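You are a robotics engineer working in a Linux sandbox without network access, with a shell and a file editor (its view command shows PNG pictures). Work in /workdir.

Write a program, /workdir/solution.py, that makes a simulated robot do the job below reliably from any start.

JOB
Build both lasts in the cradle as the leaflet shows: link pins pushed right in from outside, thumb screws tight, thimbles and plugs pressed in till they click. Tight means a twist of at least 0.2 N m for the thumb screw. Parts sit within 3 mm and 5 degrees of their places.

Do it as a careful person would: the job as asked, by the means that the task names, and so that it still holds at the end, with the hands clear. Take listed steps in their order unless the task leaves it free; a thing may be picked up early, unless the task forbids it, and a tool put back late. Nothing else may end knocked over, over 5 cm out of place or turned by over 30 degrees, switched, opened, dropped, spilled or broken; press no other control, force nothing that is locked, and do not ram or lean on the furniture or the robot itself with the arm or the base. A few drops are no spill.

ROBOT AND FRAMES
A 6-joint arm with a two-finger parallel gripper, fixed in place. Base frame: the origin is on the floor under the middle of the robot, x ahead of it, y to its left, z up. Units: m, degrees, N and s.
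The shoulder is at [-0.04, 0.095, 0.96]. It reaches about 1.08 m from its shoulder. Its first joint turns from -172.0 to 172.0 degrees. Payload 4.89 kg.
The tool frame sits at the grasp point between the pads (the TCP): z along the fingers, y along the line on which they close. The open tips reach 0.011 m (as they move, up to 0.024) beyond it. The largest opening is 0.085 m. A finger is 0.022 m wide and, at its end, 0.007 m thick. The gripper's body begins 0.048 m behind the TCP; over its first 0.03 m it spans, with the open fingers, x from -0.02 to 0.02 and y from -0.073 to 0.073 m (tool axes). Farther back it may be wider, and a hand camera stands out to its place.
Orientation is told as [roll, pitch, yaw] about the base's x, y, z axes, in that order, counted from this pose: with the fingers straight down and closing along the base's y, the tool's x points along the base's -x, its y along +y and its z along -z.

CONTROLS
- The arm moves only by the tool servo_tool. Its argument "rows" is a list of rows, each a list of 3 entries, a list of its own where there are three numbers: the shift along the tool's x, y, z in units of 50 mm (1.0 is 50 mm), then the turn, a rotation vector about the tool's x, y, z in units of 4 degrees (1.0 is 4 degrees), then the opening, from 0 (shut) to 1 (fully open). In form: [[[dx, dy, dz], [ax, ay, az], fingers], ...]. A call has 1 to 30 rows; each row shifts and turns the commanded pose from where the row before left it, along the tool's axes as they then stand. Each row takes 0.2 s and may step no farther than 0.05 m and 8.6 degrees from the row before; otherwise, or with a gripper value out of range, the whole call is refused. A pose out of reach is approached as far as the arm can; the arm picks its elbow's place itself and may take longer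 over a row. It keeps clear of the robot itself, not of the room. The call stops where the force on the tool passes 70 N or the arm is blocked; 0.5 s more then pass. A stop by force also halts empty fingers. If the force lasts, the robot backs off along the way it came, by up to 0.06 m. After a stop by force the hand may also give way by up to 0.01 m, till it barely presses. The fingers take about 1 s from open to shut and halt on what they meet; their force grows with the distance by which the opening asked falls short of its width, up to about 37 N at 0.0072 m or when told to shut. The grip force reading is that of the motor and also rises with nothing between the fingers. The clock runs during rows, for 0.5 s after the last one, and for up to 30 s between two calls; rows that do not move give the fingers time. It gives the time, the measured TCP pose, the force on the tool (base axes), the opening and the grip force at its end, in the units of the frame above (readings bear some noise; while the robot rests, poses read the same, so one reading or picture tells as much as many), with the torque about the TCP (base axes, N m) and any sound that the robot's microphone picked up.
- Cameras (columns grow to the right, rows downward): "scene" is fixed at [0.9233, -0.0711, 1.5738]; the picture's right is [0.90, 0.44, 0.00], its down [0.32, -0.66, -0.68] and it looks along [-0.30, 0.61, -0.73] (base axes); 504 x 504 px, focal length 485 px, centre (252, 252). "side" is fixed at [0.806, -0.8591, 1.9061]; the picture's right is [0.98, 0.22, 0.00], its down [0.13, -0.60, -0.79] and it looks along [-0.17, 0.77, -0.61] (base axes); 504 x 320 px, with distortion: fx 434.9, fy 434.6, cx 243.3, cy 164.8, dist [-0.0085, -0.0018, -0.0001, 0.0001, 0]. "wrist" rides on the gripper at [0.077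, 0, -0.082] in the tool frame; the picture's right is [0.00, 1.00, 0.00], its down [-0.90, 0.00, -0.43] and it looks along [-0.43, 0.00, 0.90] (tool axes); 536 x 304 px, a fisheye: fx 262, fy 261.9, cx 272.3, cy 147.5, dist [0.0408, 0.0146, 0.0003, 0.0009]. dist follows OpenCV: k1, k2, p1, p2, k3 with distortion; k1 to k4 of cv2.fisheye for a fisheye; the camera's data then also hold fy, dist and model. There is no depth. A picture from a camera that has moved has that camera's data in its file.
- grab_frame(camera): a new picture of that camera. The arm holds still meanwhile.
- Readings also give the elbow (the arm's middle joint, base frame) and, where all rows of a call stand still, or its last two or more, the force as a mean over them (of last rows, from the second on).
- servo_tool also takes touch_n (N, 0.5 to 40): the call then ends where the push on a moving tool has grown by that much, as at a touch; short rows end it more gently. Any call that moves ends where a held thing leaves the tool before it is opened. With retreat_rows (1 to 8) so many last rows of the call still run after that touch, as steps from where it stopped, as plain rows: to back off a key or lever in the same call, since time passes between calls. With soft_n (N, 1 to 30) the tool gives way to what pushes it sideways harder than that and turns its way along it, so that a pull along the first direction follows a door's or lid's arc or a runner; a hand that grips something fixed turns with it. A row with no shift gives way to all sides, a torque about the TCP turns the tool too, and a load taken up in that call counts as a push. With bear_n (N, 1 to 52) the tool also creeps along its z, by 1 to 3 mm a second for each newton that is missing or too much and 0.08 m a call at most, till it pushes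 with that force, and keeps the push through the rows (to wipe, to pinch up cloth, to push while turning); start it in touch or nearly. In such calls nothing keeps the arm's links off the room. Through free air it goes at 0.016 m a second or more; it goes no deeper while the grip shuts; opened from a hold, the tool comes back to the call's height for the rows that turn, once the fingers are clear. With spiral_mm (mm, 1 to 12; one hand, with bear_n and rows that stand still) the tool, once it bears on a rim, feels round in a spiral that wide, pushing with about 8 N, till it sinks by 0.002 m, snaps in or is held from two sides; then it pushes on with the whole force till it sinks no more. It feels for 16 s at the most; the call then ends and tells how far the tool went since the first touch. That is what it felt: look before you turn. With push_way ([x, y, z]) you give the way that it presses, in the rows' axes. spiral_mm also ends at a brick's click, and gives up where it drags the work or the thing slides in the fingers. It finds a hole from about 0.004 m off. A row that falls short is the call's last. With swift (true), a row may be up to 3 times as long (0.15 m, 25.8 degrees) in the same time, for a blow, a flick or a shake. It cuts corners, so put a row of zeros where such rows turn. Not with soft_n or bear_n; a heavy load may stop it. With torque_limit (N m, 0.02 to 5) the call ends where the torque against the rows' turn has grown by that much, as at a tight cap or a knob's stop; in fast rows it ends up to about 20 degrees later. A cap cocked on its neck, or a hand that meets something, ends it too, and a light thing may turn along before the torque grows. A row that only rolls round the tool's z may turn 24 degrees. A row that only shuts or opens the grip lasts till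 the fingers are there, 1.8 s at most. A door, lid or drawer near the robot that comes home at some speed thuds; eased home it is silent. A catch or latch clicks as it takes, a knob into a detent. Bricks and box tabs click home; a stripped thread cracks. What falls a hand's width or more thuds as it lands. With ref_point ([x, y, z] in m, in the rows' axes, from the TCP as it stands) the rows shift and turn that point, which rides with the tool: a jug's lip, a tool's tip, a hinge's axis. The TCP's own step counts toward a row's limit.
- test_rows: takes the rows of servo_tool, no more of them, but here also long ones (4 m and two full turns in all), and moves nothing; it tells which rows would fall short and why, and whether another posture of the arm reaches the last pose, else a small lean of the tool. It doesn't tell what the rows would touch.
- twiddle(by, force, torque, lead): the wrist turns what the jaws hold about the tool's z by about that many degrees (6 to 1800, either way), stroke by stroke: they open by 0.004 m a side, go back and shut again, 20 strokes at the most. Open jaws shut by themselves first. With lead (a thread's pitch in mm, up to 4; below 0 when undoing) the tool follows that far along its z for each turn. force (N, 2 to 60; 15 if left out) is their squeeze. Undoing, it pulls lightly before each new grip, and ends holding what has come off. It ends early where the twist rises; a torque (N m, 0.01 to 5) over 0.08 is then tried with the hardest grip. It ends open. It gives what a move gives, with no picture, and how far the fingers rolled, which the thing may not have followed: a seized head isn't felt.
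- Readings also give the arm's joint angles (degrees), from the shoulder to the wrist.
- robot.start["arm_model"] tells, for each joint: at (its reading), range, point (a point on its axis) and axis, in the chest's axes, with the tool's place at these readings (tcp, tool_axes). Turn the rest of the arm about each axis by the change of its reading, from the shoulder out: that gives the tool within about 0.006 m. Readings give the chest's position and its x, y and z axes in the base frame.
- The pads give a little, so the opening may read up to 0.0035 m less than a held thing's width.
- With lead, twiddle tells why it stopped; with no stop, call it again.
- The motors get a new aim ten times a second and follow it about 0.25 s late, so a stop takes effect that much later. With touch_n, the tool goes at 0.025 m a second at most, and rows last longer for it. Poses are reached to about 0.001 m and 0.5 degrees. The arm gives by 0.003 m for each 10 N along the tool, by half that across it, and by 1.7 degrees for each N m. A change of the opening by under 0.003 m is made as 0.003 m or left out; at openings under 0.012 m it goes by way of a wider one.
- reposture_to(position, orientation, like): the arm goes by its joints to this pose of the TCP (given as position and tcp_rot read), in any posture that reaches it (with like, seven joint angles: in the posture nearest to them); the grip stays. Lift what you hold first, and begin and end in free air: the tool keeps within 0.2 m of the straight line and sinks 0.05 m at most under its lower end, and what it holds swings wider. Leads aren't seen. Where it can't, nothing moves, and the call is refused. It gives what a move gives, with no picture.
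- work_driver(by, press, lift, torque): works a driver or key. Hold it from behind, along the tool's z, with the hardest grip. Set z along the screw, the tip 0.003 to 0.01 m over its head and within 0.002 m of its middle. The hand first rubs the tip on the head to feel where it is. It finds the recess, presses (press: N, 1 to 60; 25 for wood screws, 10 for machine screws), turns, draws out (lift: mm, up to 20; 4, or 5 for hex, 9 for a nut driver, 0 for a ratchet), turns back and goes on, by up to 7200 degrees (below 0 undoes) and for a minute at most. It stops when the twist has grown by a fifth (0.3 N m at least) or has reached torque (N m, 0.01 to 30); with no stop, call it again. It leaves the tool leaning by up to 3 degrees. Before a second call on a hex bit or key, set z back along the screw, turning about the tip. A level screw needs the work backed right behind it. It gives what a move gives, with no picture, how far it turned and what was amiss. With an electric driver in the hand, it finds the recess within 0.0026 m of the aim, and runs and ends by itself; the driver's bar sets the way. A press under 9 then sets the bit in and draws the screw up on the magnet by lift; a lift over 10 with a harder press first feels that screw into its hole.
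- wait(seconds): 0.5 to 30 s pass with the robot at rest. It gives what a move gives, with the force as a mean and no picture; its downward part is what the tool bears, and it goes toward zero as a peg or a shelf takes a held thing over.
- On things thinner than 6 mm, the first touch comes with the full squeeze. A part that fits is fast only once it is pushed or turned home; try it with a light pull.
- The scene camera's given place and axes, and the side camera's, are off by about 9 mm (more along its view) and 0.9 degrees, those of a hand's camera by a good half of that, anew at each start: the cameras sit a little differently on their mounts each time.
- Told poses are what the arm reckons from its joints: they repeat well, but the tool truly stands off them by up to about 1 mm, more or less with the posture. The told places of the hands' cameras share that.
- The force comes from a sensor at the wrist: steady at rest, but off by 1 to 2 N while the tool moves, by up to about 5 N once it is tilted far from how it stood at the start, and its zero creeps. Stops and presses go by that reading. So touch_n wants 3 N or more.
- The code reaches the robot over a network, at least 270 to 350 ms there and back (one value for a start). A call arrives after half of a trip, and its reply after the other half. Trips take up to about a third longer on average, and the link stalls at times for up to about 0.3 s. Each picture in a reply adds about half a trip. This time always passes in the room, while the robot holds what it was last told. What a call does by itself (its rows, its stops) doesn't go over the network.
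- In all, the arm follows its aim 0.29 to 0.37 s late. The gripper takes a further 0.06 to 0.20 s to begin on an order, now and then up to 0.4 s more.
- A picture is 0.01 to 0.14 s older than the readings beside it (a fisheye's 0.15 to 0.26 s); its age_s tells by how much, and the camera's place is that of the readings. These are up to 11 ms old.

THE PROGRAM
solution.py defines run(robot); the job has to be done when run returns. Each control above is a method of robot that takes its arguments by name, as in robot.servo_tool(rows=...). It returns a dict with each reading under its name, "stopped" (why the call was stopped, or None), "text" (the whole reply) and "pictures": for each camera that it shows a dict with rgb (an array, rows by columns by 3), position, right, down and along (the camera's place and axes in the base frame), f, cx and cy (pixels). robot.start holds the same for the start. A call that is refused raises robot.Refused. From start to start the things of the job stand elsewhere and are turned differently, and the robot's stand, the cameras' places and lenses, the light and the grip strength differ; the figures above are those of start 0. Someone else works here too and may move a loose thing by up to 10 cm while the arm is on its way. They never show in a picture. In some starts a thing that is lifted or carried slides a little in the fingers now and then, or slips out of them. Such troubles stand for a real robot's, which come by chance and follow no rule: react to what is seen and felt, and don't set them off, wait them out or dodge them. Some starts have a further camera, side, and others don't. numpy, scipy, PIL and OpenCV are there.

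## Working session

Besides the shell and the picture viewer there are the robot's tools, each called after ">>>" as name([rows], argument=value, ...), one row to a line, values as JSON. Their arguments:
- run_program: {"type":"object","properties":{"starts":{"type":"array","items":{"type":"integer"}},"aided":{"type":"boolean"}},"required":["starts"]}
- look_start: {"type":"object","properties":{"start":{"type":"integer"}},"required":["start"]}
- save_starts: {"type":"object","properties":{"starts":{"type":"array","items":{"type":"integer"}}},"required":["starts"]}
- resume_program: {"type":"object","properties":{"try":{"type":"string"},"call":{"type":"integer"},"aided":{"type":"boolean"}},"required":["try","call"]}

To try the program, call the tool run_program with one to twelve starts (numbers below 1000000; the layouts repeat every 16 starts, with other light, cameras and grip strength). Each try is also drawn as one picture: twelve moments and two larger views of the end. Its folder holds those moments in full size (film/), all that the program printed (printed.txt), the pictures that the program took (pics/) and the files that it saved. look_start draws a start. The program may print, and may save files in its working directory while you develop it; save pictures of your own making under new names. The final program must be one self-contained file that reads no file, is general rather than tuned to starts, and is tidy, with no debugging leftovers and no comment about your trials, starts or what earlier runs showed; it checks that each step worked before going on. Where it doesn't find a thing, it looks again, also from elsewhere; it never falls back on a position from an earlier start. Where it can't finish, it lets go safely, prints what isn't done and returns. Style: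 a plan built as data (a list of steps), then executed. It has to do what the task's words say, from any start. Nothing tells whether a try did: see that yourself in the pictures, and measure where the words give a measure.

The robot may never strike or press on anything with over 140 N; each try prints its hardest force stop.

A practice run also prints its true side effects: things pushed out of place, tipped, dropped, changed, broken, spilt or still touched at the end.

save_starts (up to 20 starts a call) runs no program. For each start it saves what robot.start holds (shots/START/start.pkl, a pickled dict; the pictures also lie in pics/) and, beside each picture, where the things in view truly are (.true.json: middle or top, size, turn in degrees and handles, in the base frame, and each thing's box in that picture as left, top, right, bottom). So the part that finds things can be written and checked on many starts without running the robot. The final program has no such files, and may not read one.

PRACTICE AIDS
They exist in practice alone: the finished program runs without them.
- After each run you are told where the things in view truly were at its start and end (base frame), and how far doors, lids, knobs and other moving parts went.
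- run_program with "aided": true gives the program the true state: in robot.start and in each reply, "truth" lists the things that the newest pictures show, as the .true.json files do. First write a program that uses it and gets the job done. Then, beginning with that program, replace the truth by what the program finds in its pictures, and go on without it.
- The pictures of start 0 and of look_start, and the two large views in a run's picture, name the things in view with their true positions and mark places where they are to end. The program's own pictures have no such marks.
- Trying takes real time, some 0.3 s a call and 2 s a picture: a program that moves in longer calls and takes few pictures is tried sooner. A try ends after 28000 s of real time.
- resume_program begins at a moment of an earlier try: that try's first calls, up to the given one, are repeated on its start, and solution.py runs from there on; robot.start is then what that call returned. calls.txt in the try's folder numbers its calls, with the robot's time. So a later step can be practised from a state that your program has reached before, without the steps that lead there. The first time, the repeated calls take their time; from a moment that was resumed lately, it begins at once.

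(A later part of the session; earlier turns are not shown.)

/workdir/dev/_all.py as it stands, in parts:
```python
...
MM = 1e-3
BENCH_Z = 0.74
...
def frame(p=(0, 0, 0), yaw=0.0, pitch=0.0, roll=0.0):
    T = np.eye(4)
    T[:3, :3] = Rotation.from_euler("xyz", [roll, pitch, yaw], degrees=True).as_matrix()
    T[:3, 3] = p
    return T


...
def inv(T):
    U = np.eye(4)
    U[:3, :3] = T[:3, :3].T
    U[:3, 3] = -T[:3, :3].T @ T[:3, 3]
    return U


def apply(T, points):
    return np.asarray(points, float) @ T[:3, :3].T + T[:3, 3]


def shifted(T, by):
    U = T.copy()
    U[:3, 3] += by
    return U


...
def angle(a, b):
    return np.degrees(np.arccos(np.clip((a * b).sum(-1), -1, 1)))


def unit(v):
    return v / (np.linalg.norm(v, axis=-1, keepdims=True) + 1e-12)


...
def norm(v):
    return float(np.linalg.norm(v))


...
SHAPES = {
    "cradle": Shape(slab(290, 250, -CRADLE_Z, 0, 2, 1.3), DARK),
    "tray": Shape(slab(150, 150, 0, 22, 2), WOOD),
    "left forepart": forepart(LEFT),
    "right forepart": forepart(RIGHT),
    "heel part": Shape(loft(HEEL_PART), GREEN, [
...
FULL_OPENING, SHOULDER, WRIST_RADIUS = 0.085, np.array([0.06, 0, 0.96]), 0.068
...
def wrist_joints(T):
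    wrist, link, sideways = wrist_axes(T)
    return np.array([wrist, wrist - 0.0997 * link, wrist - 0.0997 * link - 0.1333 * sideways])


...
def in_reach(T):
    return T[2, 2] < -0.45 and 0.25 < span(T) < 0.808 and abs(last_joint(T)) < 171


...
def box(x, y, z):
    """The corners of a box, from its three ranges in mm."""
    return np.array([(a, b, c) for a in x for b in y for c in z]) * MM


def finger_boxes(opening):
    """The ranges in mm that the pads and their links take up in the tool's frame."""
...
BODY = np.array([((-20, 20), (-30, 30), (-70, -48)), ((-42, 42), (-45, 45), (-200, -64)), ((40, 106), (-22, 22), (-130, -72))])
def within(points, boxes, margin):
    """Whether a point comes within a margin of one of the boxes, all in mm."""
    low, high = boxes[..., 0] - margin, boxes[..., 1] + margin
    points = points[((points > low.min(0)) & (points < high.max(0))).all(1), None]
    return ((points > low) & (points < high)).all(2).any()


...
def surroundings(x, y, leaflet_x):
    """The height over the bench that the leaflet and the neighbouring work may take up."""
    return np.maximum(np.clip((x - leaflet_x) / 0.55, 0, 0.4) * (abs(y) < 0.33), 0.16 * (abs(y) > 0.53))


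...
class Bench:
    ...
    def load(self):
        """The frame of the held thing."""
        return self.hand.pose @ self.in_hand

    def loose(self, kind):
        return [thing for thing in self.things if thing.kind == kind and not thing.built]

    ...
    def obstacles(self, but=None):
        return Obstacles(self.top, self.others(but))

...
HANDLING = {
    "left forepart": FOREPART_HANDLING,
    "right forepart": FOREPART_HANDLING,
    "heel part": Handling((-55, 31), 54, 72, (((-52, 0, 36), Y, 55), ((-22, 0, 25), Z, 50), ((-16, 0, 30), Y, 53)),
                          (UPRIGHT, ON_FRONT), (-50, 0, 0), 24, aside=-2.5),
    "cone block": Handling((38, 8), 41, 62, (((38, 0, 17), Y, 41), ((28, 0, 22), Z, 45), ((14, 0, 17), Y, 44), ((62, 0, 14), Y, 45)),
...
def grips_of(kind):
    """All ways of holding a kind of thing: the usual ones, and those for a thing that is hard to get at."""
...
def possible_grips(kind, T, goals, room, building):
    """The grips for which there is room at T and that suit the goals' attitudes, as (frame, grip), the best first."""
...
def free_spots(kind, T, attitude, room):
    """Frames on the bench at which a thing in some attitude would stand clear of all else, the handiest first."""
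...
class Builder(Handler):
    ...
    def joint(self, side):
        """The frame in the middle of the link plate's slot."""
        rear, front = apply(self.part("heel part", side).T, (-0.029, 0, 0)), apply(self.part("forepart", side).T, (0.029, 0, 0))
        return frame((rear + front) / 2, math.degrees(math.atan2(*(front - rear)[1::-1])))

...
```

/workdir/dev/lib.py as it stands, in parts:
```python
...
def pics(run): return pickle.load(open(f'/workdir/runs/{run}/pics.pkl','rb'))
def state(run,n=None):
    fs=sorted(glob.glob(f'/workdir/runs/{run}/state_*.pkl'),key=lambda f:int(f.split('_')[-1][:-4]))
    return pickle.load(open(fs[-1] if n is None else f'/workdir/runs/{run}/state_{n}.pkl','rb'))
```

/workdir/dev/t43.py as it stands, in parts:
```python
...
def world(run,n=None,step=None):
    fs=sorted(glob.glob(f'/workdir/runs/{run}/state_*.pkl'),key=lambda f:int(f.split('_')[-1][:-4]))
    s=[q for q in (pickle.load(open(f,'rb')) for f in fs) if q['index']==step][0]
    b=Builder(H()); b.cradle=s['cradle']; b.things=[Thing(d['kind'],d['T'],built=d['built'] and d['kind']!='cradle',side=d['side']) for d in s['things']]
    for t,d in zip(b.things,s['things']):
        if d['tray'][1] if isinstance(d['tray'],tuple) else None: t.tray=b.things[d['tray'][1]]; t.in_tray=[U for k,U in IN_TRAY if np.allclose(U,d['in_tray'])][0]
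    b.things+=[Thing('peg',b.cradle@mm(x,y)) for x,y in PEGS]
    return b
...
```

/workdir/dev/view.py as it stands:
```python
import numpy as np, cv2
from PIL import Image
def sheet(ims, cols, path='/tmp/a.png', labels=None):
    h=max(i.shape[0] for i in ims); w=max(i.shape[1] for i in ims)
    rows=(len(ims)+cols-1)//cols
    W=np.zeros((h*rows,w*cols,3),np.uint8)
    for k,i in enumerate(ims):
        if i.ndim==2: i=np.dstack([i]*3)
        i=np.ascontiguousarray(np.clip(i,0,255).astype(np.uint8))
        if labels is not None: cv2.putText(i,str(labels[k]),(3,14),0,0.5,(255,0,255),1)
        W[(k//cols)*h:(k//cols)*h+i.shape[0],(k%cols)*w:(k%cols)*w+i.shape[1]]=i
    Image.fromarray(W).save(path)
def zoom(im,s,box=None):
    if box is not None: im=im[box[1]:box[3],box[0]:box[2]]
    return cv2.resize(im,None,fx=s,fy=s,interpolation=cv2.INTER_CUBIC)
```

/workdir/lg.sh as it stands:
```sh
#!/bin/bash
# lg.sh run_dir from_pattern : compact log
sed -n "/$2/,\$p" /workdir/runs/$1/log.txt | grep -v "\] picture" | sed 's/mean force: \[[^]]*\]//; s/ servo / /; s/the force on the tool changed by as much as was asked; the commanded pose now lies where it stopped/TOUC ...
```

```bash
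cd /workdir; cat runs/021_start2/printed.txt; grep -v "^   \[" runs/021_start2/log.txt | cut -c1-200 | grep -v "fit measure" | head -190
```

```text
== STEP 0 [0] find the cradle
== STEP 1 [14] find the parts
  SURVEY 14 
== STEP 2 [24] set in the left forepart
  fit inspect left forepart v=[0.5 0.1 0.  0.  0.  0.1] s=0.98 n=269 e=0.37 at [ 15.7 192.7  12.5] err [-0.6 -0.2  0.9] -0.5 tilt 0
  TAKE left forepart at [89, 208, 20] w=82 cost=-100 lean=0 err [-0.6 -0.2  0.9] -0.5 tilt 0
  HELD left forepart [29] truth-belief in tool [-0.6  0.8 -0.1] tilt 0
  fit take left forepart v=[-0.3  0.4  0.   0.   0.  -0. ] s=0.88 n=218 e=0.47 at [ 15.3 193.1  12.5] err [-0.8  0.2 -0.1] -0.5 tilt 0
  fit take left forepart v=[-0.   0.   0.3  0.  -0.2  0. ] s=0.92 n=230 e=0.39 at [ 15.4 193.1  12.5] err [-0.8  0.2  0.2] -0.5 tilt 0
  HELD left forepart [31] truth-belief in tool [-0.2 -0.3 -0.2] tilt 0
  fit watch_load left forepart v=[-0.1  0.1 -0.1  0.1  0.3  0.1] s=0.92 n=229 e=0.37 at [-28.1  59.3   0.3] err [-0.3  0.4  0.1] 0.3 tilt 0
  lined [ 0.  -0.7 -0.3 -0.2 -0.   0.2]
  letgo left forepart [ 0.4 -0.5 -0.1 -0.1 -0.   0.2] at [46, 59, 28]
== STEP 3 [37] set in the right forepart
  fit inspect right forepart v=[0.2 0.2 0.  0.  0.  0. ] s=0.97 n=267 e=0.35 at [ -47.7 -197.2   -6.8] err [-0.5 -0.3  0.9] 0.2 tilt 0
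  TAKE right forepart at [26, -205, 20] w=82 cost=-100 lean=0 err [-0.5 -0.3  0.9] 0.2 tilt 0
  HELD right forepart [42] truth-belief in tool [-0.7 -0.9 -0.1] tilt 0
  fit take right forepart v=[-0.3 -1.1  0.   0.   0.  -0.3] s=0.89 n=221 e=0.42 at [ -48.1 -197.9   -7.1] err [-1.   0.  -0.1] -0.1 tilt 0
  fit take right forepart v=[-0.  -0.1  0.  -0.4 -0.1 -0. ] s=0.92 n=230 e=0.41 at [ -48.1 -198.2   -7.1] err [-1.  -0.1 -0.1] -0.1 tilt 0
  HELD right forepart [44] truth-belief in tool [ 0.1 -0.   0.8] tilt 0
  fit watch_load right forepart v=[ 0.   0.1  0.1  0.3  0.1 -0. ] s=0.94 n=234 e=0.38 at [-27.7 -60.   -0.1] err [0.1 0.  0.9] -0.1 tilt 0
  lined [ 0.2 -0.1 -0.6  0.1 -0.1 -0.1]
  letgo right forepart [ 0.5  0.  -0.   0.  -0.1 -0.1] at [46, -59, 28]
== STEP 4 [50] set in the left heel part
  fit inspect heel part v=[-0.   0.   0.   0.   0.  -0.1] s=0.96 n=205 e=0.22 at [-36.8 218.8  -2.1] err [0.7 0.4 0.9] -0.2 tilt 0
  TAKE heel part at [-84, 221, 39] w=54 cost=-100 lean=0 err [0.7 0.4 0.9] -0.2 tilt 0
  HELD heel part [55] truth-belief in tool [ 0.7 -0.4  1. ] tilt 0
  fit take heel part v=[-0.   0.1  0.   0.   0.   0.1] s=0.85 n=141 e=0.46 at [-36.8 219.   -2. ] err [0.7 0.5 0.9] -0.0 tilt 0
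  fit take heel part v=[ 0.3  0.2 -0.6 -0.1  0.3  0.6] s=0.90 n=159 e=0.43 at [-36.7 219.6  -1.4] err [1.  0.7 0.3] 0.6 tilt 0
  HELD heel part [57] truth-belief in tool [0.5 0.2 0.7] tilt 0
  fit watch_load heel part v=[-0.5  0.2  0.4 -0.  -0.2  0.4] s=0.89 n=162 e=0.43 at [-31.6  61.1   1.1] err [0.3 0.1 0.6] 1.1 tilt 0
  lined [-0.4 -0.2 -0.9 -0.2  0.1  0.1]
  letgo heel part [-0.2 -0.1  0.1 -0.   0.1  0.2] at [-75, 60, 47]
== STEP 5 [72] set in the right heel part
  fit inspect heel part v=[-0.  -0.3  0.   0.   0.   0.1] s=0.96 n=201 e=0.24 at [-207.   152.7  112.4] err [ 0.1 -0.5  0.9] 0.4 tilt 0
  TAKE heel part at [-189, 109, 39] w=54 cost=-100 lean=0 err [ 0.1 -0.5  0.9] 0.4 tilt 0
  HELD heel part [77] truth-belief in tool [0.1 0.5 0.9] tilt 0
  fit take heel part v=[-0.1  0.   0.   0.   0.   0. ] s=0.87 n=155 e=0.47 at [-207.   152.6  112.4] err [ 0.1 -0.5  0.9] 0.4 tilt 0
  fit take heel part v=[ 0.2  0.1 -0.4 -0.1  0.3  0.2] s=0.92 n=164 e=0.44 at [-207.1  152.6  112.6] err [ 0.3 -0.4  0.5] 0.6 tilt 0
  HELD heel part [79] truth-belief in tool [0.2 0.3 0.3] tilt 0
  fit watch_load heel part v=[-0.4  0.2  0.5  0.1 -0.2  0.3] s=0.92 n=169 e=0.42 at [-31.1 -58.6   0.7] err [0.1 0.  0.4] 0.7 tilt 0
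  lined [ 0.1 -0.   0.1 -0.1  0.   0.2]
  letgo heel part [ 0.6  0.   0.1 -0.   0.   0.2] at [-75, -60, 47]
== STEP 6 [95] put in the left link plate
  fit inspect tray v=[ 0.5 -0.2  0.   0.   0.  -0.3] s=0.99 n=117 e=0.24 at [-113.5  394.8   -2.3] 
  TAKE link plate at [-146, 347, 24] w=6 cost=-100 lean=0 err [ 0.1 -1.1  0.4] -0.3 tilt 0
  HELD link plate [102] truth-belief in tool [0.1 0.6 1.1] tilt 0
  lined [-0.2  0.3 -0.2  0.1 -0.2  0.1]
  letgo link plate [-0.6  0.1  0.   0.  -0.1  0.1] at [-28, 60, 44]
== STEP 7 [114] put in the right link plate
  fit inspect tray v=[ 0.3  0.4  0.   0.   0.  -0.2] s=0.99 n=121 e=0.17 at [ -88.3 -377.2   -2.3] 
  TAKE link plate at [-121, -425, 24] w=6 cost=-100 lean=0 err [-0.3  0.4  0.4] -0.3 tilt 0
  HELD link plate [121] truth-belief in tool [0.  0.  0.2] tilt 0
  lined [ 0.2 -0.2 -0.6  0.1  0.1  0.1]
  letgo link plate [ 0.4 -0.6 -0.1  0.1  0.1  0.1] at [-27, -60, 44]
== STEP 8 [133] push in the left front pin
  fit inspect tray v=[-0.2  0.5  0.   0.   0.   0.3] s=0.92 n=92 e=0.20 at [-113.7  395.3   -2. ] 
  TAKE link pin at [-149, 444, 26] w=13.5 cost=-100 lean=0 err [ 1.2 -0.1  0.2] 90.0 tilt 90
  HELD link pin [139] truth-belief in tool [ 0.7 -0.1 -0. ] tilt 90
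  lined [-0.2 -0.3  0.   0.1  0.   0.3]
  letgo link pin [ 0.2 -0.6  0.5 -0.   0.3  0.4] at [-10, 71, 35]
== STEP 9 [153] push in the right front pin
  fit inspect tray v=[-0.   0.4  0.   0.   0.   0.3] s=0.97 n=101 e=0.18 at [ -88.3 -376.8   -2. ] 
  TAKE link pin at [-125, -374, 26] w=13.5 cost=-100 lean=0 err [ 0.2 -0.2  0.2] 89.9 tilt 90
  HELD link pin [159] truth-belief in tool [0.7 0.1 0.3] tilt 90
  lined [-0.7 -0.6 -0.3  0.   0.2 -0.3]
  letgo link pin [ 0.1 -0.2  0.6  0.   0.3 -0.4] at [-10, -70, 35]
== STEP 10 [172] push in the left rear pin
  fit inspect tray v=[ 0.  -0.1  0.   0.   0.  -0.1] s=0.96 n=100 e=0.22 at [-113.7  395.2   -2.1] 
  TAKE link pin at [-150, 398, 26] w=13.5 cost=-100 lean=0 err [ 0.3 -0.3  0.2] 89.9 tilt 90
  HELD link pin [178] truth-belief in tool [ 0.5 -0.2  0.1] tilt 90
  lined [ 0.  -0.1 -0.4 -0.1  0.  -0. ]
  letgo link pin [ 0.  -0.3  0.2  0.   0.3 -0. ] at [-45, 69, 35]
== STEP 11 [192] push in the right rear pin
  fit inspect tray v=[-0.1  0.2  0.   0.   0.   0.2] s=0.92 n=92 e=0.26 at [ -88.5 -376.6   -1.9] 
  TAKE link pin at [-124, -328, 26] w=13.5 cost=-100 lean=0 err [0.1 0.7 0.2] 90.1 tilt 90
  HELD link pin [198] truth-belief in tool [-0.7 -0.   0.4] tilt 91
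  lined [ 0.5 -0.1  0.  -0.1 -0.2 -0.1]
  letgo link pin [-0.6 -0.3  0.1 -0.1 -0.1 -0. ] at [-44, -69, 35]
== STEP 12 [212] set on the left cone block
  fit inspect cone block v=[-0.2  0.1  0.   0.   0.   0.7] s=0.94 n=117 e=0.39 at [121.1 329.6   0.6] err [ 0.   0.3 -0.1] 0.6 tilt 0
  TAKE cone block at [174, 330, 14] w=41 cost=-92 lean=8 err [ 0.   0.3 -0.1] 0.6 tilt 0
  HELD cone block [218] truth-belief in tool [-0.7  0.   0. ] tilt 0
  fit take cone block v=[ 0.4 -0.9  0.   0.   0.   0.2] s=0.94 n=217 e=0.44 at [121.6 328.5   0.8] err [-0.2  0.1 -0.1] -0.2 tilt 0
  fit take cone block v=[-0.5  0.1  0.6 -0.   0.1  0.2] s=0.96 n=224 e=0.29 at [121.  328.4   0.9] err [-0.7  0.2  0.6] -0.1 tilt 0
  HELD cone block [221] truth-belief in tool [ 0.1 -0.7  0.4] tilt 1
  fit watch_load cone block v=[-0.4 -0.2  0.1 -0.2  0.4 -0.1] s=0.92 n=204 e=0.38 at [-65.9  58.9   0.5] err [-0.8  0.6  1.1] -0.5 tilt 1
  lined [ 0.2  0.4 -0.8 -0.3  0.2 -0.1]
  letgo cone block [-0.3  0.3  0.2 -0.1  0.1 -0.2] at [-15, 60, 73]
== STEP 13 [229] set on the right cone block
  fit inspect cone block v=[ 0.3  0.3  0.   0.   0.  -0.1] s=0.99 n=121 e=0.30 at [  52.9 -346.4   10.7] err [-0.5  0.5 -0.1] -0.3 tilt 0
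  TAKE cone block at [105, -337, 14] w=41 cost=-100 lean=0 err [-0.5  0.5 -0.1] -0.3 tilt 0
  HELD cone block [234] truth-belief in tool [-0.5 -0.3 -0.1] tilt 0
  fit take cone block v=[ 0.  -0.4  0.   0.   0.  -0.1] s=0.95 n=163 e=0.40 at [  53.  -346.8   10.6] err [-0.5  0.  -0.1] -0.4 tilt 0
  fit take cone block v=[-0.2  0.2  0.3 -0.5 -0.1  0. ] s=0.97 n=169 e=0.36 at [  52.9 -346.8   10.6] err [-0.6  0.2  0.3] -0.4 tilt 0
  HELD cone block [236] truth-belief in tool [ 0.  -0.2  0.4] tilt 0
  fit watch_load cone block v=[-0.5  0.2  0.7 -0.   0.6 -0.2] s=0.92 n=172 e=0.32 at [-65.7 -58.9  -0.5] err [-0.7  0.6  1.4] -0.5 tilt 0
  lined [ 0.1  0.3 -0.6 -0.1  0.1 -0.1]
  letgo cone block [ 0.5  0.4 -0.   0.   0.  -0.1] at [-14, -60, 73]
== STEP 14 [243] tighten the left thumb screw
  fit inspect tray v=[-0.6  0.1  0.   0.   0.  -0. ] s=0.99 n=108 e=0.20 at [-114.3  395.4   -2.1] 
  TAKE thumb screw at [-68, 439, 26] w=26 cost=-100 lean=0 err [0.3 0.  0.2] 89.9 tilt 0
  HELD thumb screw [251] truth-belief in tool [ 0.1  0.4 -0.7] tilt 1
  lined [ 0.6  0.   0.4 -0.3  0.1 -0.1]
  letgo thumb screw [ 0.8  0.9  4.3 -0.4  0.1 -0.1] at [17, 60, 73]
== STEP 15 [272] tighten the right thumb screw
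  fit inspect tray v=[ 0.2 -0.4  0.   0.   0.  -0.2] s=1.00 n=106 e=0.17 at [ -88.3 -377.1   -2.1] 
  TAKE thumb screw at [-42, -334, 26] w=26 cost=-100 lean=0 err [0.  0.4 0.2] 89.9 tilt 0
  HELD thumb screw [279] truth-belief in tool [-0.4  0.2 -0.5] tilt 0
  lined [ 0.3 -0.6 -0.9 -0.2 -0.  -0. ]
  letgo thumb screw [ 0.8  0.5  4.4 -0.2  0.1 -0. ] at [18, -61, 73]
== STEP 16 [300] press in the left plug
  fit inspect tray v=[ 0.2 -0.2  0.   0.   0.  -0. ] s=1.00 n=115 e=0.15 at [-114.1  395.2   -2.1] 
  TAKE plug at [-71, 347, 15] w=16 cost=-100 lean=0 err [ 0.7 -0.9  0.4] 89.9 tilt 0
  HELD plug [307] truth-belief in tool [ 0.5 -0.3  0.2] tilt 1
  lined [-0.3 -0.  -0.2  0.1 -0.3 -0.2]
  letgo plug [-0.4  0.2  1.1  0.1 -0.3 -0.2] at [77, 58, 40]
== STEP 17 [317] press in the right plug
  fit inspect tray v=[ 0.  -0.1  0.   0.   0.   0. ] s=1.00 n=118 e=0.12 at [ -88.3 -377.1   -2.1] 
  TAKE plug at [-45, -426, 15] w=16 cost=-100 lean=0 err [-105.3 -488.1  -24.6] 87.9 tilt 0
  HELD plug [324] truth-belief in tool [ -2.2 113.9  21.4] tilt 0 SLID
  lined [ 0.1  0.2 -0.7  0.2 -0.  -0.1]
  letgo plug [ 0.3  0.2  1.8  0.2 -0.  -0.1] at [77, -56, 40]
== STEP 18 [334] press in the left thimble
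  fit inspect tray v=[ 0.  -0.5  0.   0.   0.  -0.1] s=1.00 n=117 e=0.20 at [-114.   394.7   -2.2] 
  TAKE thimble at [-69, 391, 16] w=21 cost=-100 lean=0 err [-0.4 -0.4  0.4] 89.8 tilt 0
  HELD thimble [342] truth-belief in tool [-0.1 -0.4  0.3] tilt 1
  lined [-0.6  0.2 -0.   0.1  0.2  0.4]
  letgo thimble [-0.1  0.4  4.1  0.  -0.   0.4] at [-90, 61, 83]
== STEP 19 [353] press in the right thimble
  fit inspect tray v=[-0.2  0.2  0.   0.   0.  -0.1] s=1.00 n=118 e=0.19 at [ -88.5 -377.    -2.2] 
  TAKE thimble at [-44, -381, 16] w=21 cost=-100 lean=0 err [  62.4 -439.7  -66.6] 91.8 tilt 0
  HELD thimble [360] truth-belief in tool [  0.7 120.3  41.1] tilt 0 SLID
  lined [ 0.4 -0.1  0.2 -0.1 -0.2 -0.1]
  letgo thimble [ 0.3 -0.2  4.2 -0.1 -0.1 -0.1] at [-90, -59, 83]
== END
  TRUTH left forepart [48.  59.7 27.6] yaw 0 tilt 0
  TRUTH heel part [-76.4  61.1  46.6] yaw 0 tilt 0
  TRUTH cone block [-14.2  59.7  71.6] yaw 1 tilt 0
  TRUTH link plate [-28.4  61.1  43.6] yaw 0 tilt 0
  TRUTH link pin [-10.   72.4  34.6] yaw -180 tilt 90
  TRUTH link pin [-46.   71.7  34.6] yaw -180 tilt 90
  TRUTH right forepart [ 47.3 -58.4  27.6] yaw 1 tilt 0
  TRUTH heel part [-76.4 -59.1  46.6] yaw -1 tilt 0
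  TRUTH cone block [-14.9 -59.8  71.6] yaw 1 tilt 0
  TRUTH link plate [-27.6 -59.8  43.6] yaw 0 tilt 0
  TRUTH link pin [-46.7 -71.8  34.6] yaw 1 tilt 90
  TRUTH link pin [-10.  -73.3  34.6] yaw 2 tilt 90
  TRUTH thumb screw [19.  60.4 71.6] yaw -112 tilt 0
  TRUTH steel thimble [-89.2  61.1  82.6] yaw -94 tilt 0
  TRUTH size plug [77.7 58.3 39.6] yaw -90 tilt 0
  TRUTH thumb screw [ 17.6 -59.8  71.6] yaw -114 tilt 0
```

View /workdir/runs/021_start2/film.png

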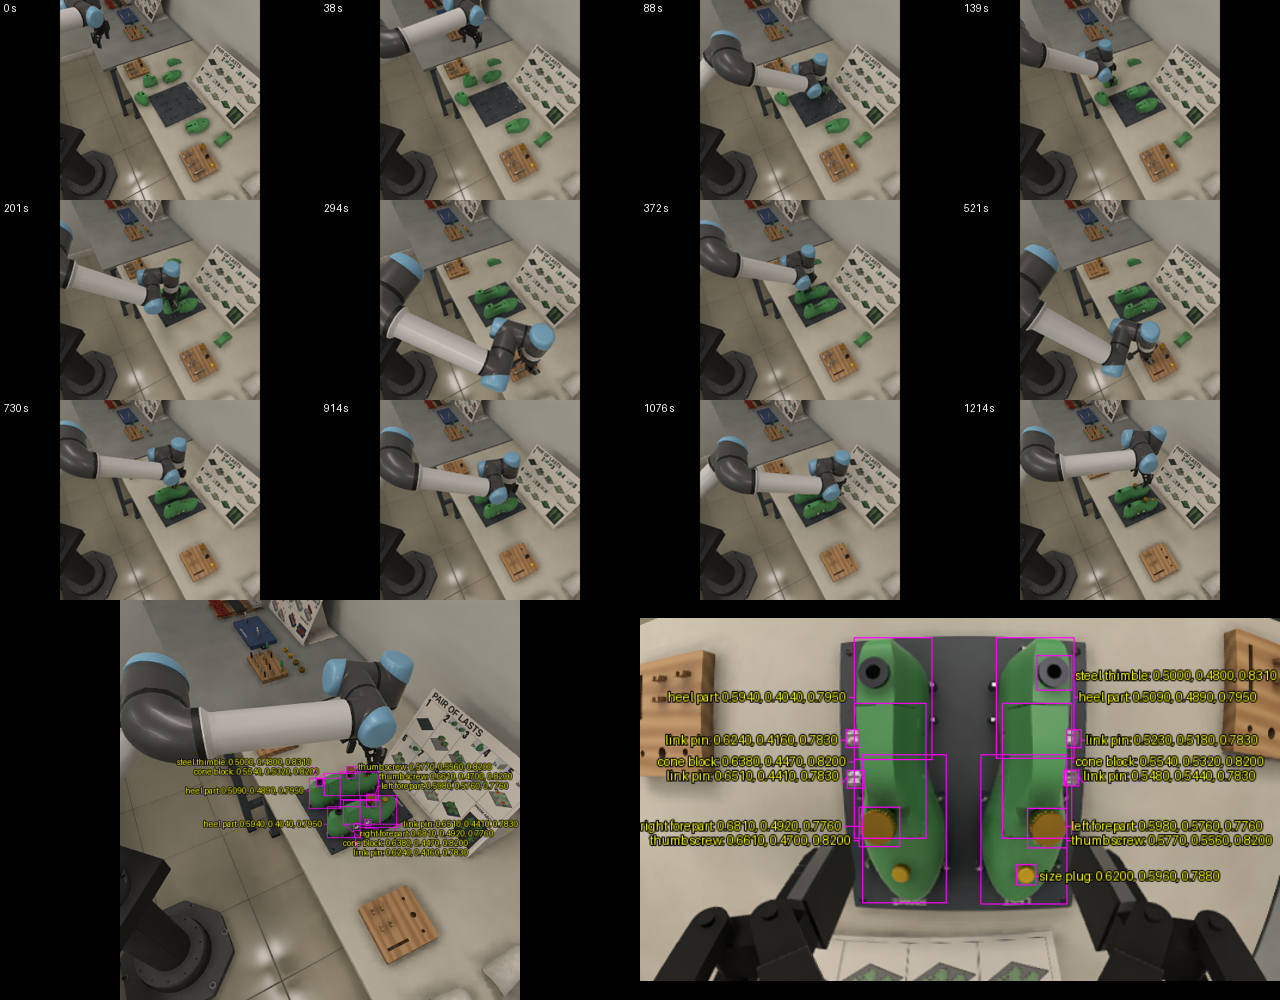

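```bash
cd /workdir; ls start0/pics shots | head -30; python - <<'EOF'
import json,glob
f=sorted(glob.glob('/workdir/shots/*/pics/*scene.true.json'))[0]
d=json.load(open(f)); print(f, type(d)); 
for t in (d if isinstance(d,list) else d.get('things',d))[:8]: print(t)
EOF
./lg.sh 021_start2 "STEP 8 " 250 | head -40
```

```text
shots:
0
1
10
11
12
13
14
15
2
3
4
5
6
7
8
9

start0/pics:
000_scene.json
000_scene.png
000_side.json
000_side.png
000_wrist.json
000_wrist.png
/workdir/shots/0/pics/000_scene.true.json <class 'dict'>
{'name': 'left forepart', 'centre': [0.4, 0.735, 0.768], 'size': [0.15, 0.082, 0.057], 'yaw': 54.0, 'tilt': 0, 'foot_top_z': [0.74, 0.797], 'box': [169, 182, 229, 216]}
{'name': 'heel part', 'centre': [0.326, 0.596, 0.787], 'size': [0.095, 0.057, 0.095], 'yaw': -124.0, 'tilt': 0, 'foot_top_z': [0.74, 0.835], 'box': [122, 190, 166, 234]}
{'name': 'cone block', 'centre': [0.487, 0.946, 0.763], 'size': [0.106, 0.059, 0.045], 'yaw': 17.0, 'tilt': 0, 'foot_top_z': [0.74, 0.785], 'box': [245, 147, 285, 172]}
{'name': 'link plate', 'centre': [0.229, 0.708, 0.772], 'size': [0.058, 0.006, 0.044], 'yaw': 46.0, 'tilt': 0, 'foot_top_z': [0.75, 0.794], 'box': [125, 171, 150, 187]}
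{'name': 'link pin', 'centre': [0.155, 0.77, 0.774], 'size': [0.014, 0.014, 0.061], 'yaw': -44.0, 'tilt': 90, 'foot_top_z': [0.766, 0.782], 'box': [116, 156, 139, 164]}
{'name': 'link pin', 'centre': [0.188, 0.738, 0.774], 'size': [0.014, 0.014, 0.061], 'yaw': -44.0, 'tilt': 90, 'foot_top_z': [0.766, 0.782], 'box': [119, 166, 143, 174]}
{'name': 'right forepart', 'centre': [0.72, 0.463, 0.768], 'size': [0.15, 0.082, 0.057], 'yaw': 48.0, 'tilt': 0, 'foot_top_z': [0.74, 0.797], 'box': [235, 298, 307, 345]}
{'name': 'heel part', 'centre': [0.393, 0.495, 0.787], 'size': [0.095, 0.057, 0.095], 'yaw': -26.0, 'tilt': 0, 'foot_top_z': [0.74, 0.835], 'box': [128, 224, 168, 280]}
== STEP 8 [133] push in the left front pin
 [134] 345s 20 p=[164.1,687.3,891.4] r=[0.1,0.1,42.9] F=[-0.2,0.7,-0.3] o=24.0 g=0.1 
 fit inspect tray v=[-0.2 0.5 0. 0. 0. 0.3] s=0.92 n=92 e=0.20 at [-113.7 395.3 -2. ] 
 TAKE link pin at [-149,444,26] w=13.5 cost=-100 lean=0 err [ 1.2 -0.1 0.2] 90.0 tilt 90
 [136] 353s 24 {'touch_n': 6} p=[163.6,687.5,790.7] r=[0.1,0.1,42.9] F=[0.1,0.6,-0.4] o=24.0 g=0.1 
 [137] 354s 1 p=[163.5,687.5,790.8] r=[0.1,0.1,42.9] F=[-0.1,0.9,-0.2] o=13.2 g=28.7 
 [138] 362s 30 p=[487.2,607.0,800.5] r=[0.1,0.1,-45.2] F=[0.2,0.7,-0.8] o=13.2 g=28.8 
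 HELD link pin [139] truth-belief in tool [ 0.7 -0.1 -0. ] tilt 90
 [140] 364s 3 p=[490.9,603.2,800.3] r=[0.1,0.1,-45.2] F=[-0.5,0.8,-1.2] o=13.2 g=29.3 
 [141] 365s 3 p=[490.2,602.2,800.0] r=[0.1,0.1,-45.2] F=[-0.2,0.9,-0.7] o=13.2 g=28.7 
 lined [-0.2 -0.3 0. 0.1 0. 0.3]
 [142] 372s 30 {'touch_n': 5} p=[521.9,570.2,800.4] r=[0.1,0.1,-45.2] F=[-0.3,0.6,-0.9] o=13.2 g=28.2 
 [143] 375s 9 {'touch_n': 5} p=[527.0,564.8,800.5] r=[0.0,0.4,-45.1] F=[-0.8,1.0,-1.0] o=13.2 g=28.6 row 8: TOUCH2
 letgo link pin [ 0.2 -0.6 0.5 -0. 0.3 0.4] at [-10,71,35]
 [144] 376s 1 p=[527.0,564.9,800.4] r=[0.0,0.3,-45.2] F=[-0.2,0.5,-0.7] o=24.0 g=0.1 
 [145] 378s 6 p=[527.0,564.9,893.9] r=[0.0,0.3,-45.2] F=[-0.3,0.6,-0.8] o=24.0 g=0.0 
 [146] 384s 20 p=[567.3,545.5,867.8] r=[-0.3,15.0,44.6] F=[0.2,-0.6,0.5] o=60.0 g=0.1 
 fit measure left forepart v=[-0.2 -0.7 0. 0. 0. 0.6] s=0.80 n=187 e=0.53 at [-27.6 59.3 0.2] err [-0.5 -0.5 0.9] 0.2 tilt 0
 fit measure heel part v=[-0.1 0.1 0. 0. 0. -0.2] s=0.81 n=120 e=0.63 at [-28.2 59.8 -0.1] err [ 0.8 -0.5 0.9] -0.1 tilt 0
 [148] 388s 9 p=[544.4,522.5,844.8] r=[-0.1,0.2,44.7] F=[0.6,0.4,0.1] o=62.9 g=0.0 
 [149] 391s 13 {'touch_n': 5} p=[544.0,522.7,814.4] r=[-0.1,0.2,44.7] F=[-0.5,0.3,-0.2] o=62.9 g=0.1 
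 [150] 394s 1 p=[544.2,522.5,814.7] r=[-0.2,0.2,44.7] F=[-0.5,0.2,0.8] o=47.3 g=11.4 
 [151] 395s 1 p=[544.1,522.5,814.7] r=[-0.2,0.2,44.7] F=[0.2,0.4,-0.5] o=61.7 g=0.1 
 [152] 398s 9 p=[567.1,545.7,867.4] r=[-0.3,14.8,44.6] F=[0.4,-0.8,0.8] o=61.7 g=0.0 
 fit measure left forepart v=[ 0.1 0.2 0. 0. 0. -0.2] s=0.83 n=194 e=0.47 at [-27.4 59.7 -0. ] err [-0.3 -0.4 0.9] -0.0 tilt 0
 fit measure heel part v=[0.3 0. 0. 0. 0. 0. ] s=0.84 n=122 e=0.52 at [-27.9 59.8 -0. ] err [ 1.1 -0.5 0.9] -0.1 tilt 0
== STEP 9 [153] push in the right front pin
 [154] 403s 19 p=[758.8,124.9,891.4] r=[-0.2,0.0,42.5] F=[-0.2,0.6,0.2] o=23.5 g=0.1 
 fit inspect tray v=[-0. 0.4 0. 0. 0. 0.3] s=0.97 n=101 e=0.18 at [ -88.3 -376.8 -2. ] 
 TAKE link pin at [-125,-374,26] w=13.5 cost=-100 lean=0 err [ 0.2 -0.2 0.2] 89.9 tilt 90
 [156] 410s 24 {'touch_n': 6} p=[758.3,124.6,791.0] r=[-0.1,0.1,43.0] F=[0.4,0.3,0.5] o=23.5 g=0.1 
 [157] 411s 1 p=[758.3,124.6,791.1] r=[-0.1,0.1,43.0] F=[0.4,0.6,0.5] o=13.2 g=28.5 
 [158] 418s 28 p=[712.5,379.2,800.3] r=[0.0,0.3,134.5] F=[0.4,0.2,0.1] o=13.2 g=28.8 
 HELD link pin [159] truth-belief in tool [0.7 0.1 0.3] tilt 90
 [160] 420s 3 p=[709.2,383.3,800.2] r=[0.0,0.3,134.5] F=[0.5,0.1,-0.4] o=13.2 g=29.3 
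 lined [-0.7 -0.6 -0.3 0. 0.2 -0.3]
 [161] 427s 30 {'touch_n': 5} p=[677.2,415.1,800.7] r=[0.0,0.3,134.5] F=[0.2,0.4,-0.7] o=13.2 g=28.9 
 [162] 429s 9 {'touch_n': 5} p=[671.9,420.7,800.9] r=[0.0,0.4,134.4] F=[0.4,-1.0,-0.2] o=13.2 g=28.8 row 8: TOUCH2
 letgo link pin [ 0.1 -0.2 0.6 0. 0.3 -0.4] at [-10,-70,35]
 [163] 431s 1 p=[671.9,420.6,800.8] r=[0.0,0.5,134.4] F=[-0.4,-0.1,-0.4] o=24.0 g=0.0 
```

View /workdir/start0/pics/000_scene.png

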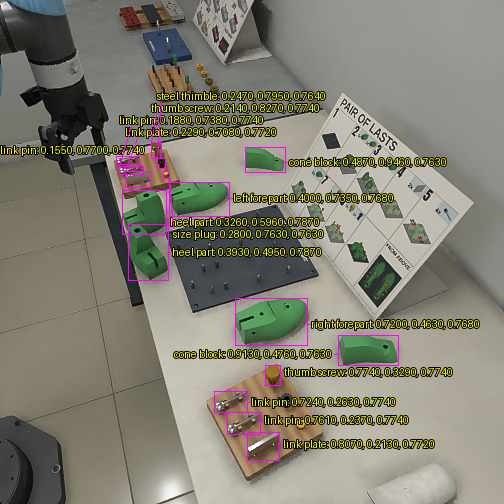

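```bash
cd /workdir/dev; cat > t45.py <<'EOF'
exec(open('lib.py').read())
import sys
for run in sys.argv[1:]:
    P=pics(run); C=state(run)['cradle']; last=None
    for d in P:
        tr=d['truth'] or []
        g=lambda n:[apply(inv(C),t['centre'])*1000 for t in tr if t['name']==n]
        pl=[p for p in g('link plate') if abs(p[1])<70]; pins=[p for p in g('link pin') if abs(p[1])<90]
        s=' '.join(f"{p[0]:.0f}:{p[1]-q[1]:+.1f}" for q in pl for p in pins if p[1]*q[1]>0)+' | '+' '.join(f'{q[1]:.1f}' for q in pl)
        if s!=last and pins and (len(sys.argv)==2): print(d['n'],s)
        last=s
    print(run,'end',last)
EOF
python t45.py 021_start2; python t45.py $(cd ../runs; ls -d 018_*)
```

```text
147 -10:+11.3 | 59.7 -60.5
153 -11:+12.0 | 59.7 -60.5
166 -11:+12.0 -9:-10.6 | 59.7 -59.1
172 -11:+12.0 -9:-12.0 | 59.7 -59.1
186 -11:+12.0 -45:+9.9 -9:-12.0 | 59.7 -59.1
192 -10:+12.7 -45:+9.9 -9:-12.0 | 59.7 -59.1
205 -10:+12.7 -45:+9.9 -44:-9.9 -9:-12.0 | 59.7 -59.1
212 -10:+12.7 -45:+9.9 -45:-9.9 -9:-12.7 | 59.7 -59.8
229 -10:+12.7 -46:+10.6 -45:-9.9 -9:-12.7 | 59.7 -59.8
265 -11:+11.3 -46:+11.3 -45:-9.9 -9:-12.7 | 60.4 -59.8
272 -10:+11.3 -47:+9.9 -45:-9.9 -9:-12.7 | 61.1 -59.8
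294 -10:+11.3 -47:+9.9 -47:-11.3 -10:-12.7 | 61.1 -60.5
300 -10:+11.3 -47:+9.9 -47:-12.0 -10:-13.4 | 61.1 -59.8
337 -10:+11.3 -47:+9.9 -47:-12.0 -9:-12.7 | 61.1 -59.8
355 -10:+11.3 -46:+10.6 -47:-12.0 -9:-12.7 | 61.1 -59.8
372 -10:+11.3 -46:+10.6 -47:-12.0 -10:-13.4 | 61.1 -59.8
021_start2 end -10:+11.3 -46:+10.6 -47:-12.0 -10:-13.4 | 61.1 -59.8
018_start0 end  | 60.1 -60.1
018_start10 end  | 
018_start12 end -11:+10.6 -46:+10.6 -46:-11.3 -10:-12.0 | 60.3 -60.6
018_start13 end -9:+12.0 -45:+11.3 -45:-11.3 -9:-12.0 | 59.5 -61.4
018_start2 end -10:+11.3 -47:+10.6 -47:-10.6 -10:-12.0 | 61.0 -59.9
018_start3 end -11:+12.7 -46:+11.3 -44:-11.3 -8:-12.0 | 58.8 -60.7
018_start4 end -10:+12.0 -47:+10.7 -47:-10.6 -10:-12.8 | 60.6 -59.6
018_start5 end -10:+12.7 -45:+9.9 -50:-9.9 -13:-12.1 | 59.2 -60.3
018_start6 end  | 
018_start7 end -8:+11.3 -44:+10.6 -46:-12.0 -9:-11.3 | 60.3 -59.9
018_start8 end  | 60.2
018_start9 end -12:+12.0 -47:+12.0 -46:-10.6 -9:-12.0 | 60.1 -59.4
```

```bash
cd /workdir/dev; cat > t44.py <<'EOF'
exec(open('t43.py').read().split("if __name__")[0])
def why(self,T,*openings):
    if not in_reach(T): return 'reach'
    boxes = np.vstack([BODY] + [finger_boxes(opening * MM) for opening in openings])
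    corners = apply(inv(self.top) @ T, [box(*ranges) for ranges in boxes])
    joints = wrist_joints(T)
    x, y, z = np.vstack([corners[1], corners[2], apply(inv(self.top), joints) + WRIST_RADIUS * unit(X - Z)]).T
    if corners[..., 2].min() < 0.8 * MM: return 'bench%d'%corners[...,2].min(1).argmin()
    if (z < surroundings(x, y, 0.19) + 0.02).any(): return 'surr%d'%((z - surroundings(x, y, 0.19)).argmin()//8)
    if any(np.linalg.norm(self.points - joint, axis=1).min() < WRIST_RADIUS for joint in joints if joint[2] < BENCH_Z + 0.22): return 'wrist'
    boxes[..., 2, 1] -= 1.2
    return 'things' if within(apply(inv(T), self.points) / MM, boxes, 2.0) else 'ok'
b=world('018_start2',step=16)
for kind,A in (('link plate',frame(roll=90)),('thumb screw',frame(roll=180)),('thimble',frame(pitch=84)),('plug',frame(pitch=90)),('plug',frame(roll=180))):
    sh=SHAPES[kind]; room=b.obstacles(b.loose('cone block')[0])
    U=frame(yaw=10)@A@frame(-sh.middle); U=shifted(U,-Z*apply(U,sh.corners)[:,2].min()); U=shifted(U,apply(b.top,(0.03,0.22,0)))
    print(kind,Counter((g.width,g.usual) for g in grips_of(kind)))
    for lv,att in enumerate(HANDLING[kind].rests):
        G=list(itertools.islice(possible_grips(kind,U,att,room,False),40)); print(' level',lv,len(G))
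        for tw,g in G[:9:3]:
            a=min(att,key=lambda U:(U@g.T)[2,2]); S=list(itertools.islice(free_spots(kind,tw,a,room),100))
            print('   ',g.width,g.cost,round(angle((tw@g.T)[:3,2],-Z)),round(angle((a@g.T)[:3,2],-Z)),len(S),dict(Counter(why(room,s@g.T,g.width,g.opening) for s in S)))
EOF
timeout 500 python t44.py
```

```text
link plate Counter({(6, False): 3840, (58, False): 960, (44, False): 960, (6, True): 4})
 level 0 4
    58 21.2 45 45 100 {'reach': 35, 'surr1': 65}
    58 21.2 30 60 100 {'reach': 42, 'bench2': 58}
 level 1 40
    58 11.7 0 0 100 {'ok': 91, 'reach': 9}
    58 11.7 0 0 100 {'ok': 91, 'reach': 9}
    58 16.7 0 0 100 {'ok': 92, 'reach': 8}
thumb screw Counter({(26, False): 960, (57, False): 960, (14, False): 476, (26, True): 4})
 level 0 40
    26 14.0 45 45 100 {'reach': 31, 'bench3': 69}
    26 17.75 45 45 100 {'reach': 32, 'bench3': 68}
    26 16.7 45 45 100 {'reach': 32, 'surr1': 68}
thimble Counter({(21, False): 960, (36, False): 960, (13.6, False): 700, (21, True): 4})
 level 0 40
    21 4.5 24 60 100 {'bench2': 64, 'reach': 36}
    21 4.5 24 60 100 {'bench2': 64, 'reach': 36}
    21 9.5 24 60 100 {'bench2': 64, 'reach': 36}
 level 1 40
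    21 4.5 6 0 100 {'ok': 92, 'reach': 8}
    21 5.0 6 0 100 {'ok': 91, 'reach': 9}
    21 5.0 6 0 100 {'ok': 91, 'reach': 9}
plug Counter({(16, False): 960, (22, False): 960, (16, True): 4})
 level 0 24
    16 11.7 30 60 100 {'bench2': 64, 'reach': 36}
    16 13.25 30 60 100 {'bench6': 55, 'reach': 45}
    16 14.0 30 60 100 {'bench2': 64, 'reach': 36}
 level 1 40
    16 4.5 0 0 100 {'ok': 92, 'reach': 8}
    16 4.5 0 0 100 {'ok': 92, 'reach': 8}
    16 9.5 0 0 100 {'ok': 92, 'reach': 8}
plug Counter({(16, False): 960, (22, False): 960, (16, True): 4})
 level 0 0
 level 1 40
    16 16.7 45 45 100 {'reach': 34, 'bench3': 66}
    16 17.75 45 45 100 {'reach': 34, 'bench3': 66}
    16 16.7 30 60 100 {'reach': 38, 'bench2': 62}
```

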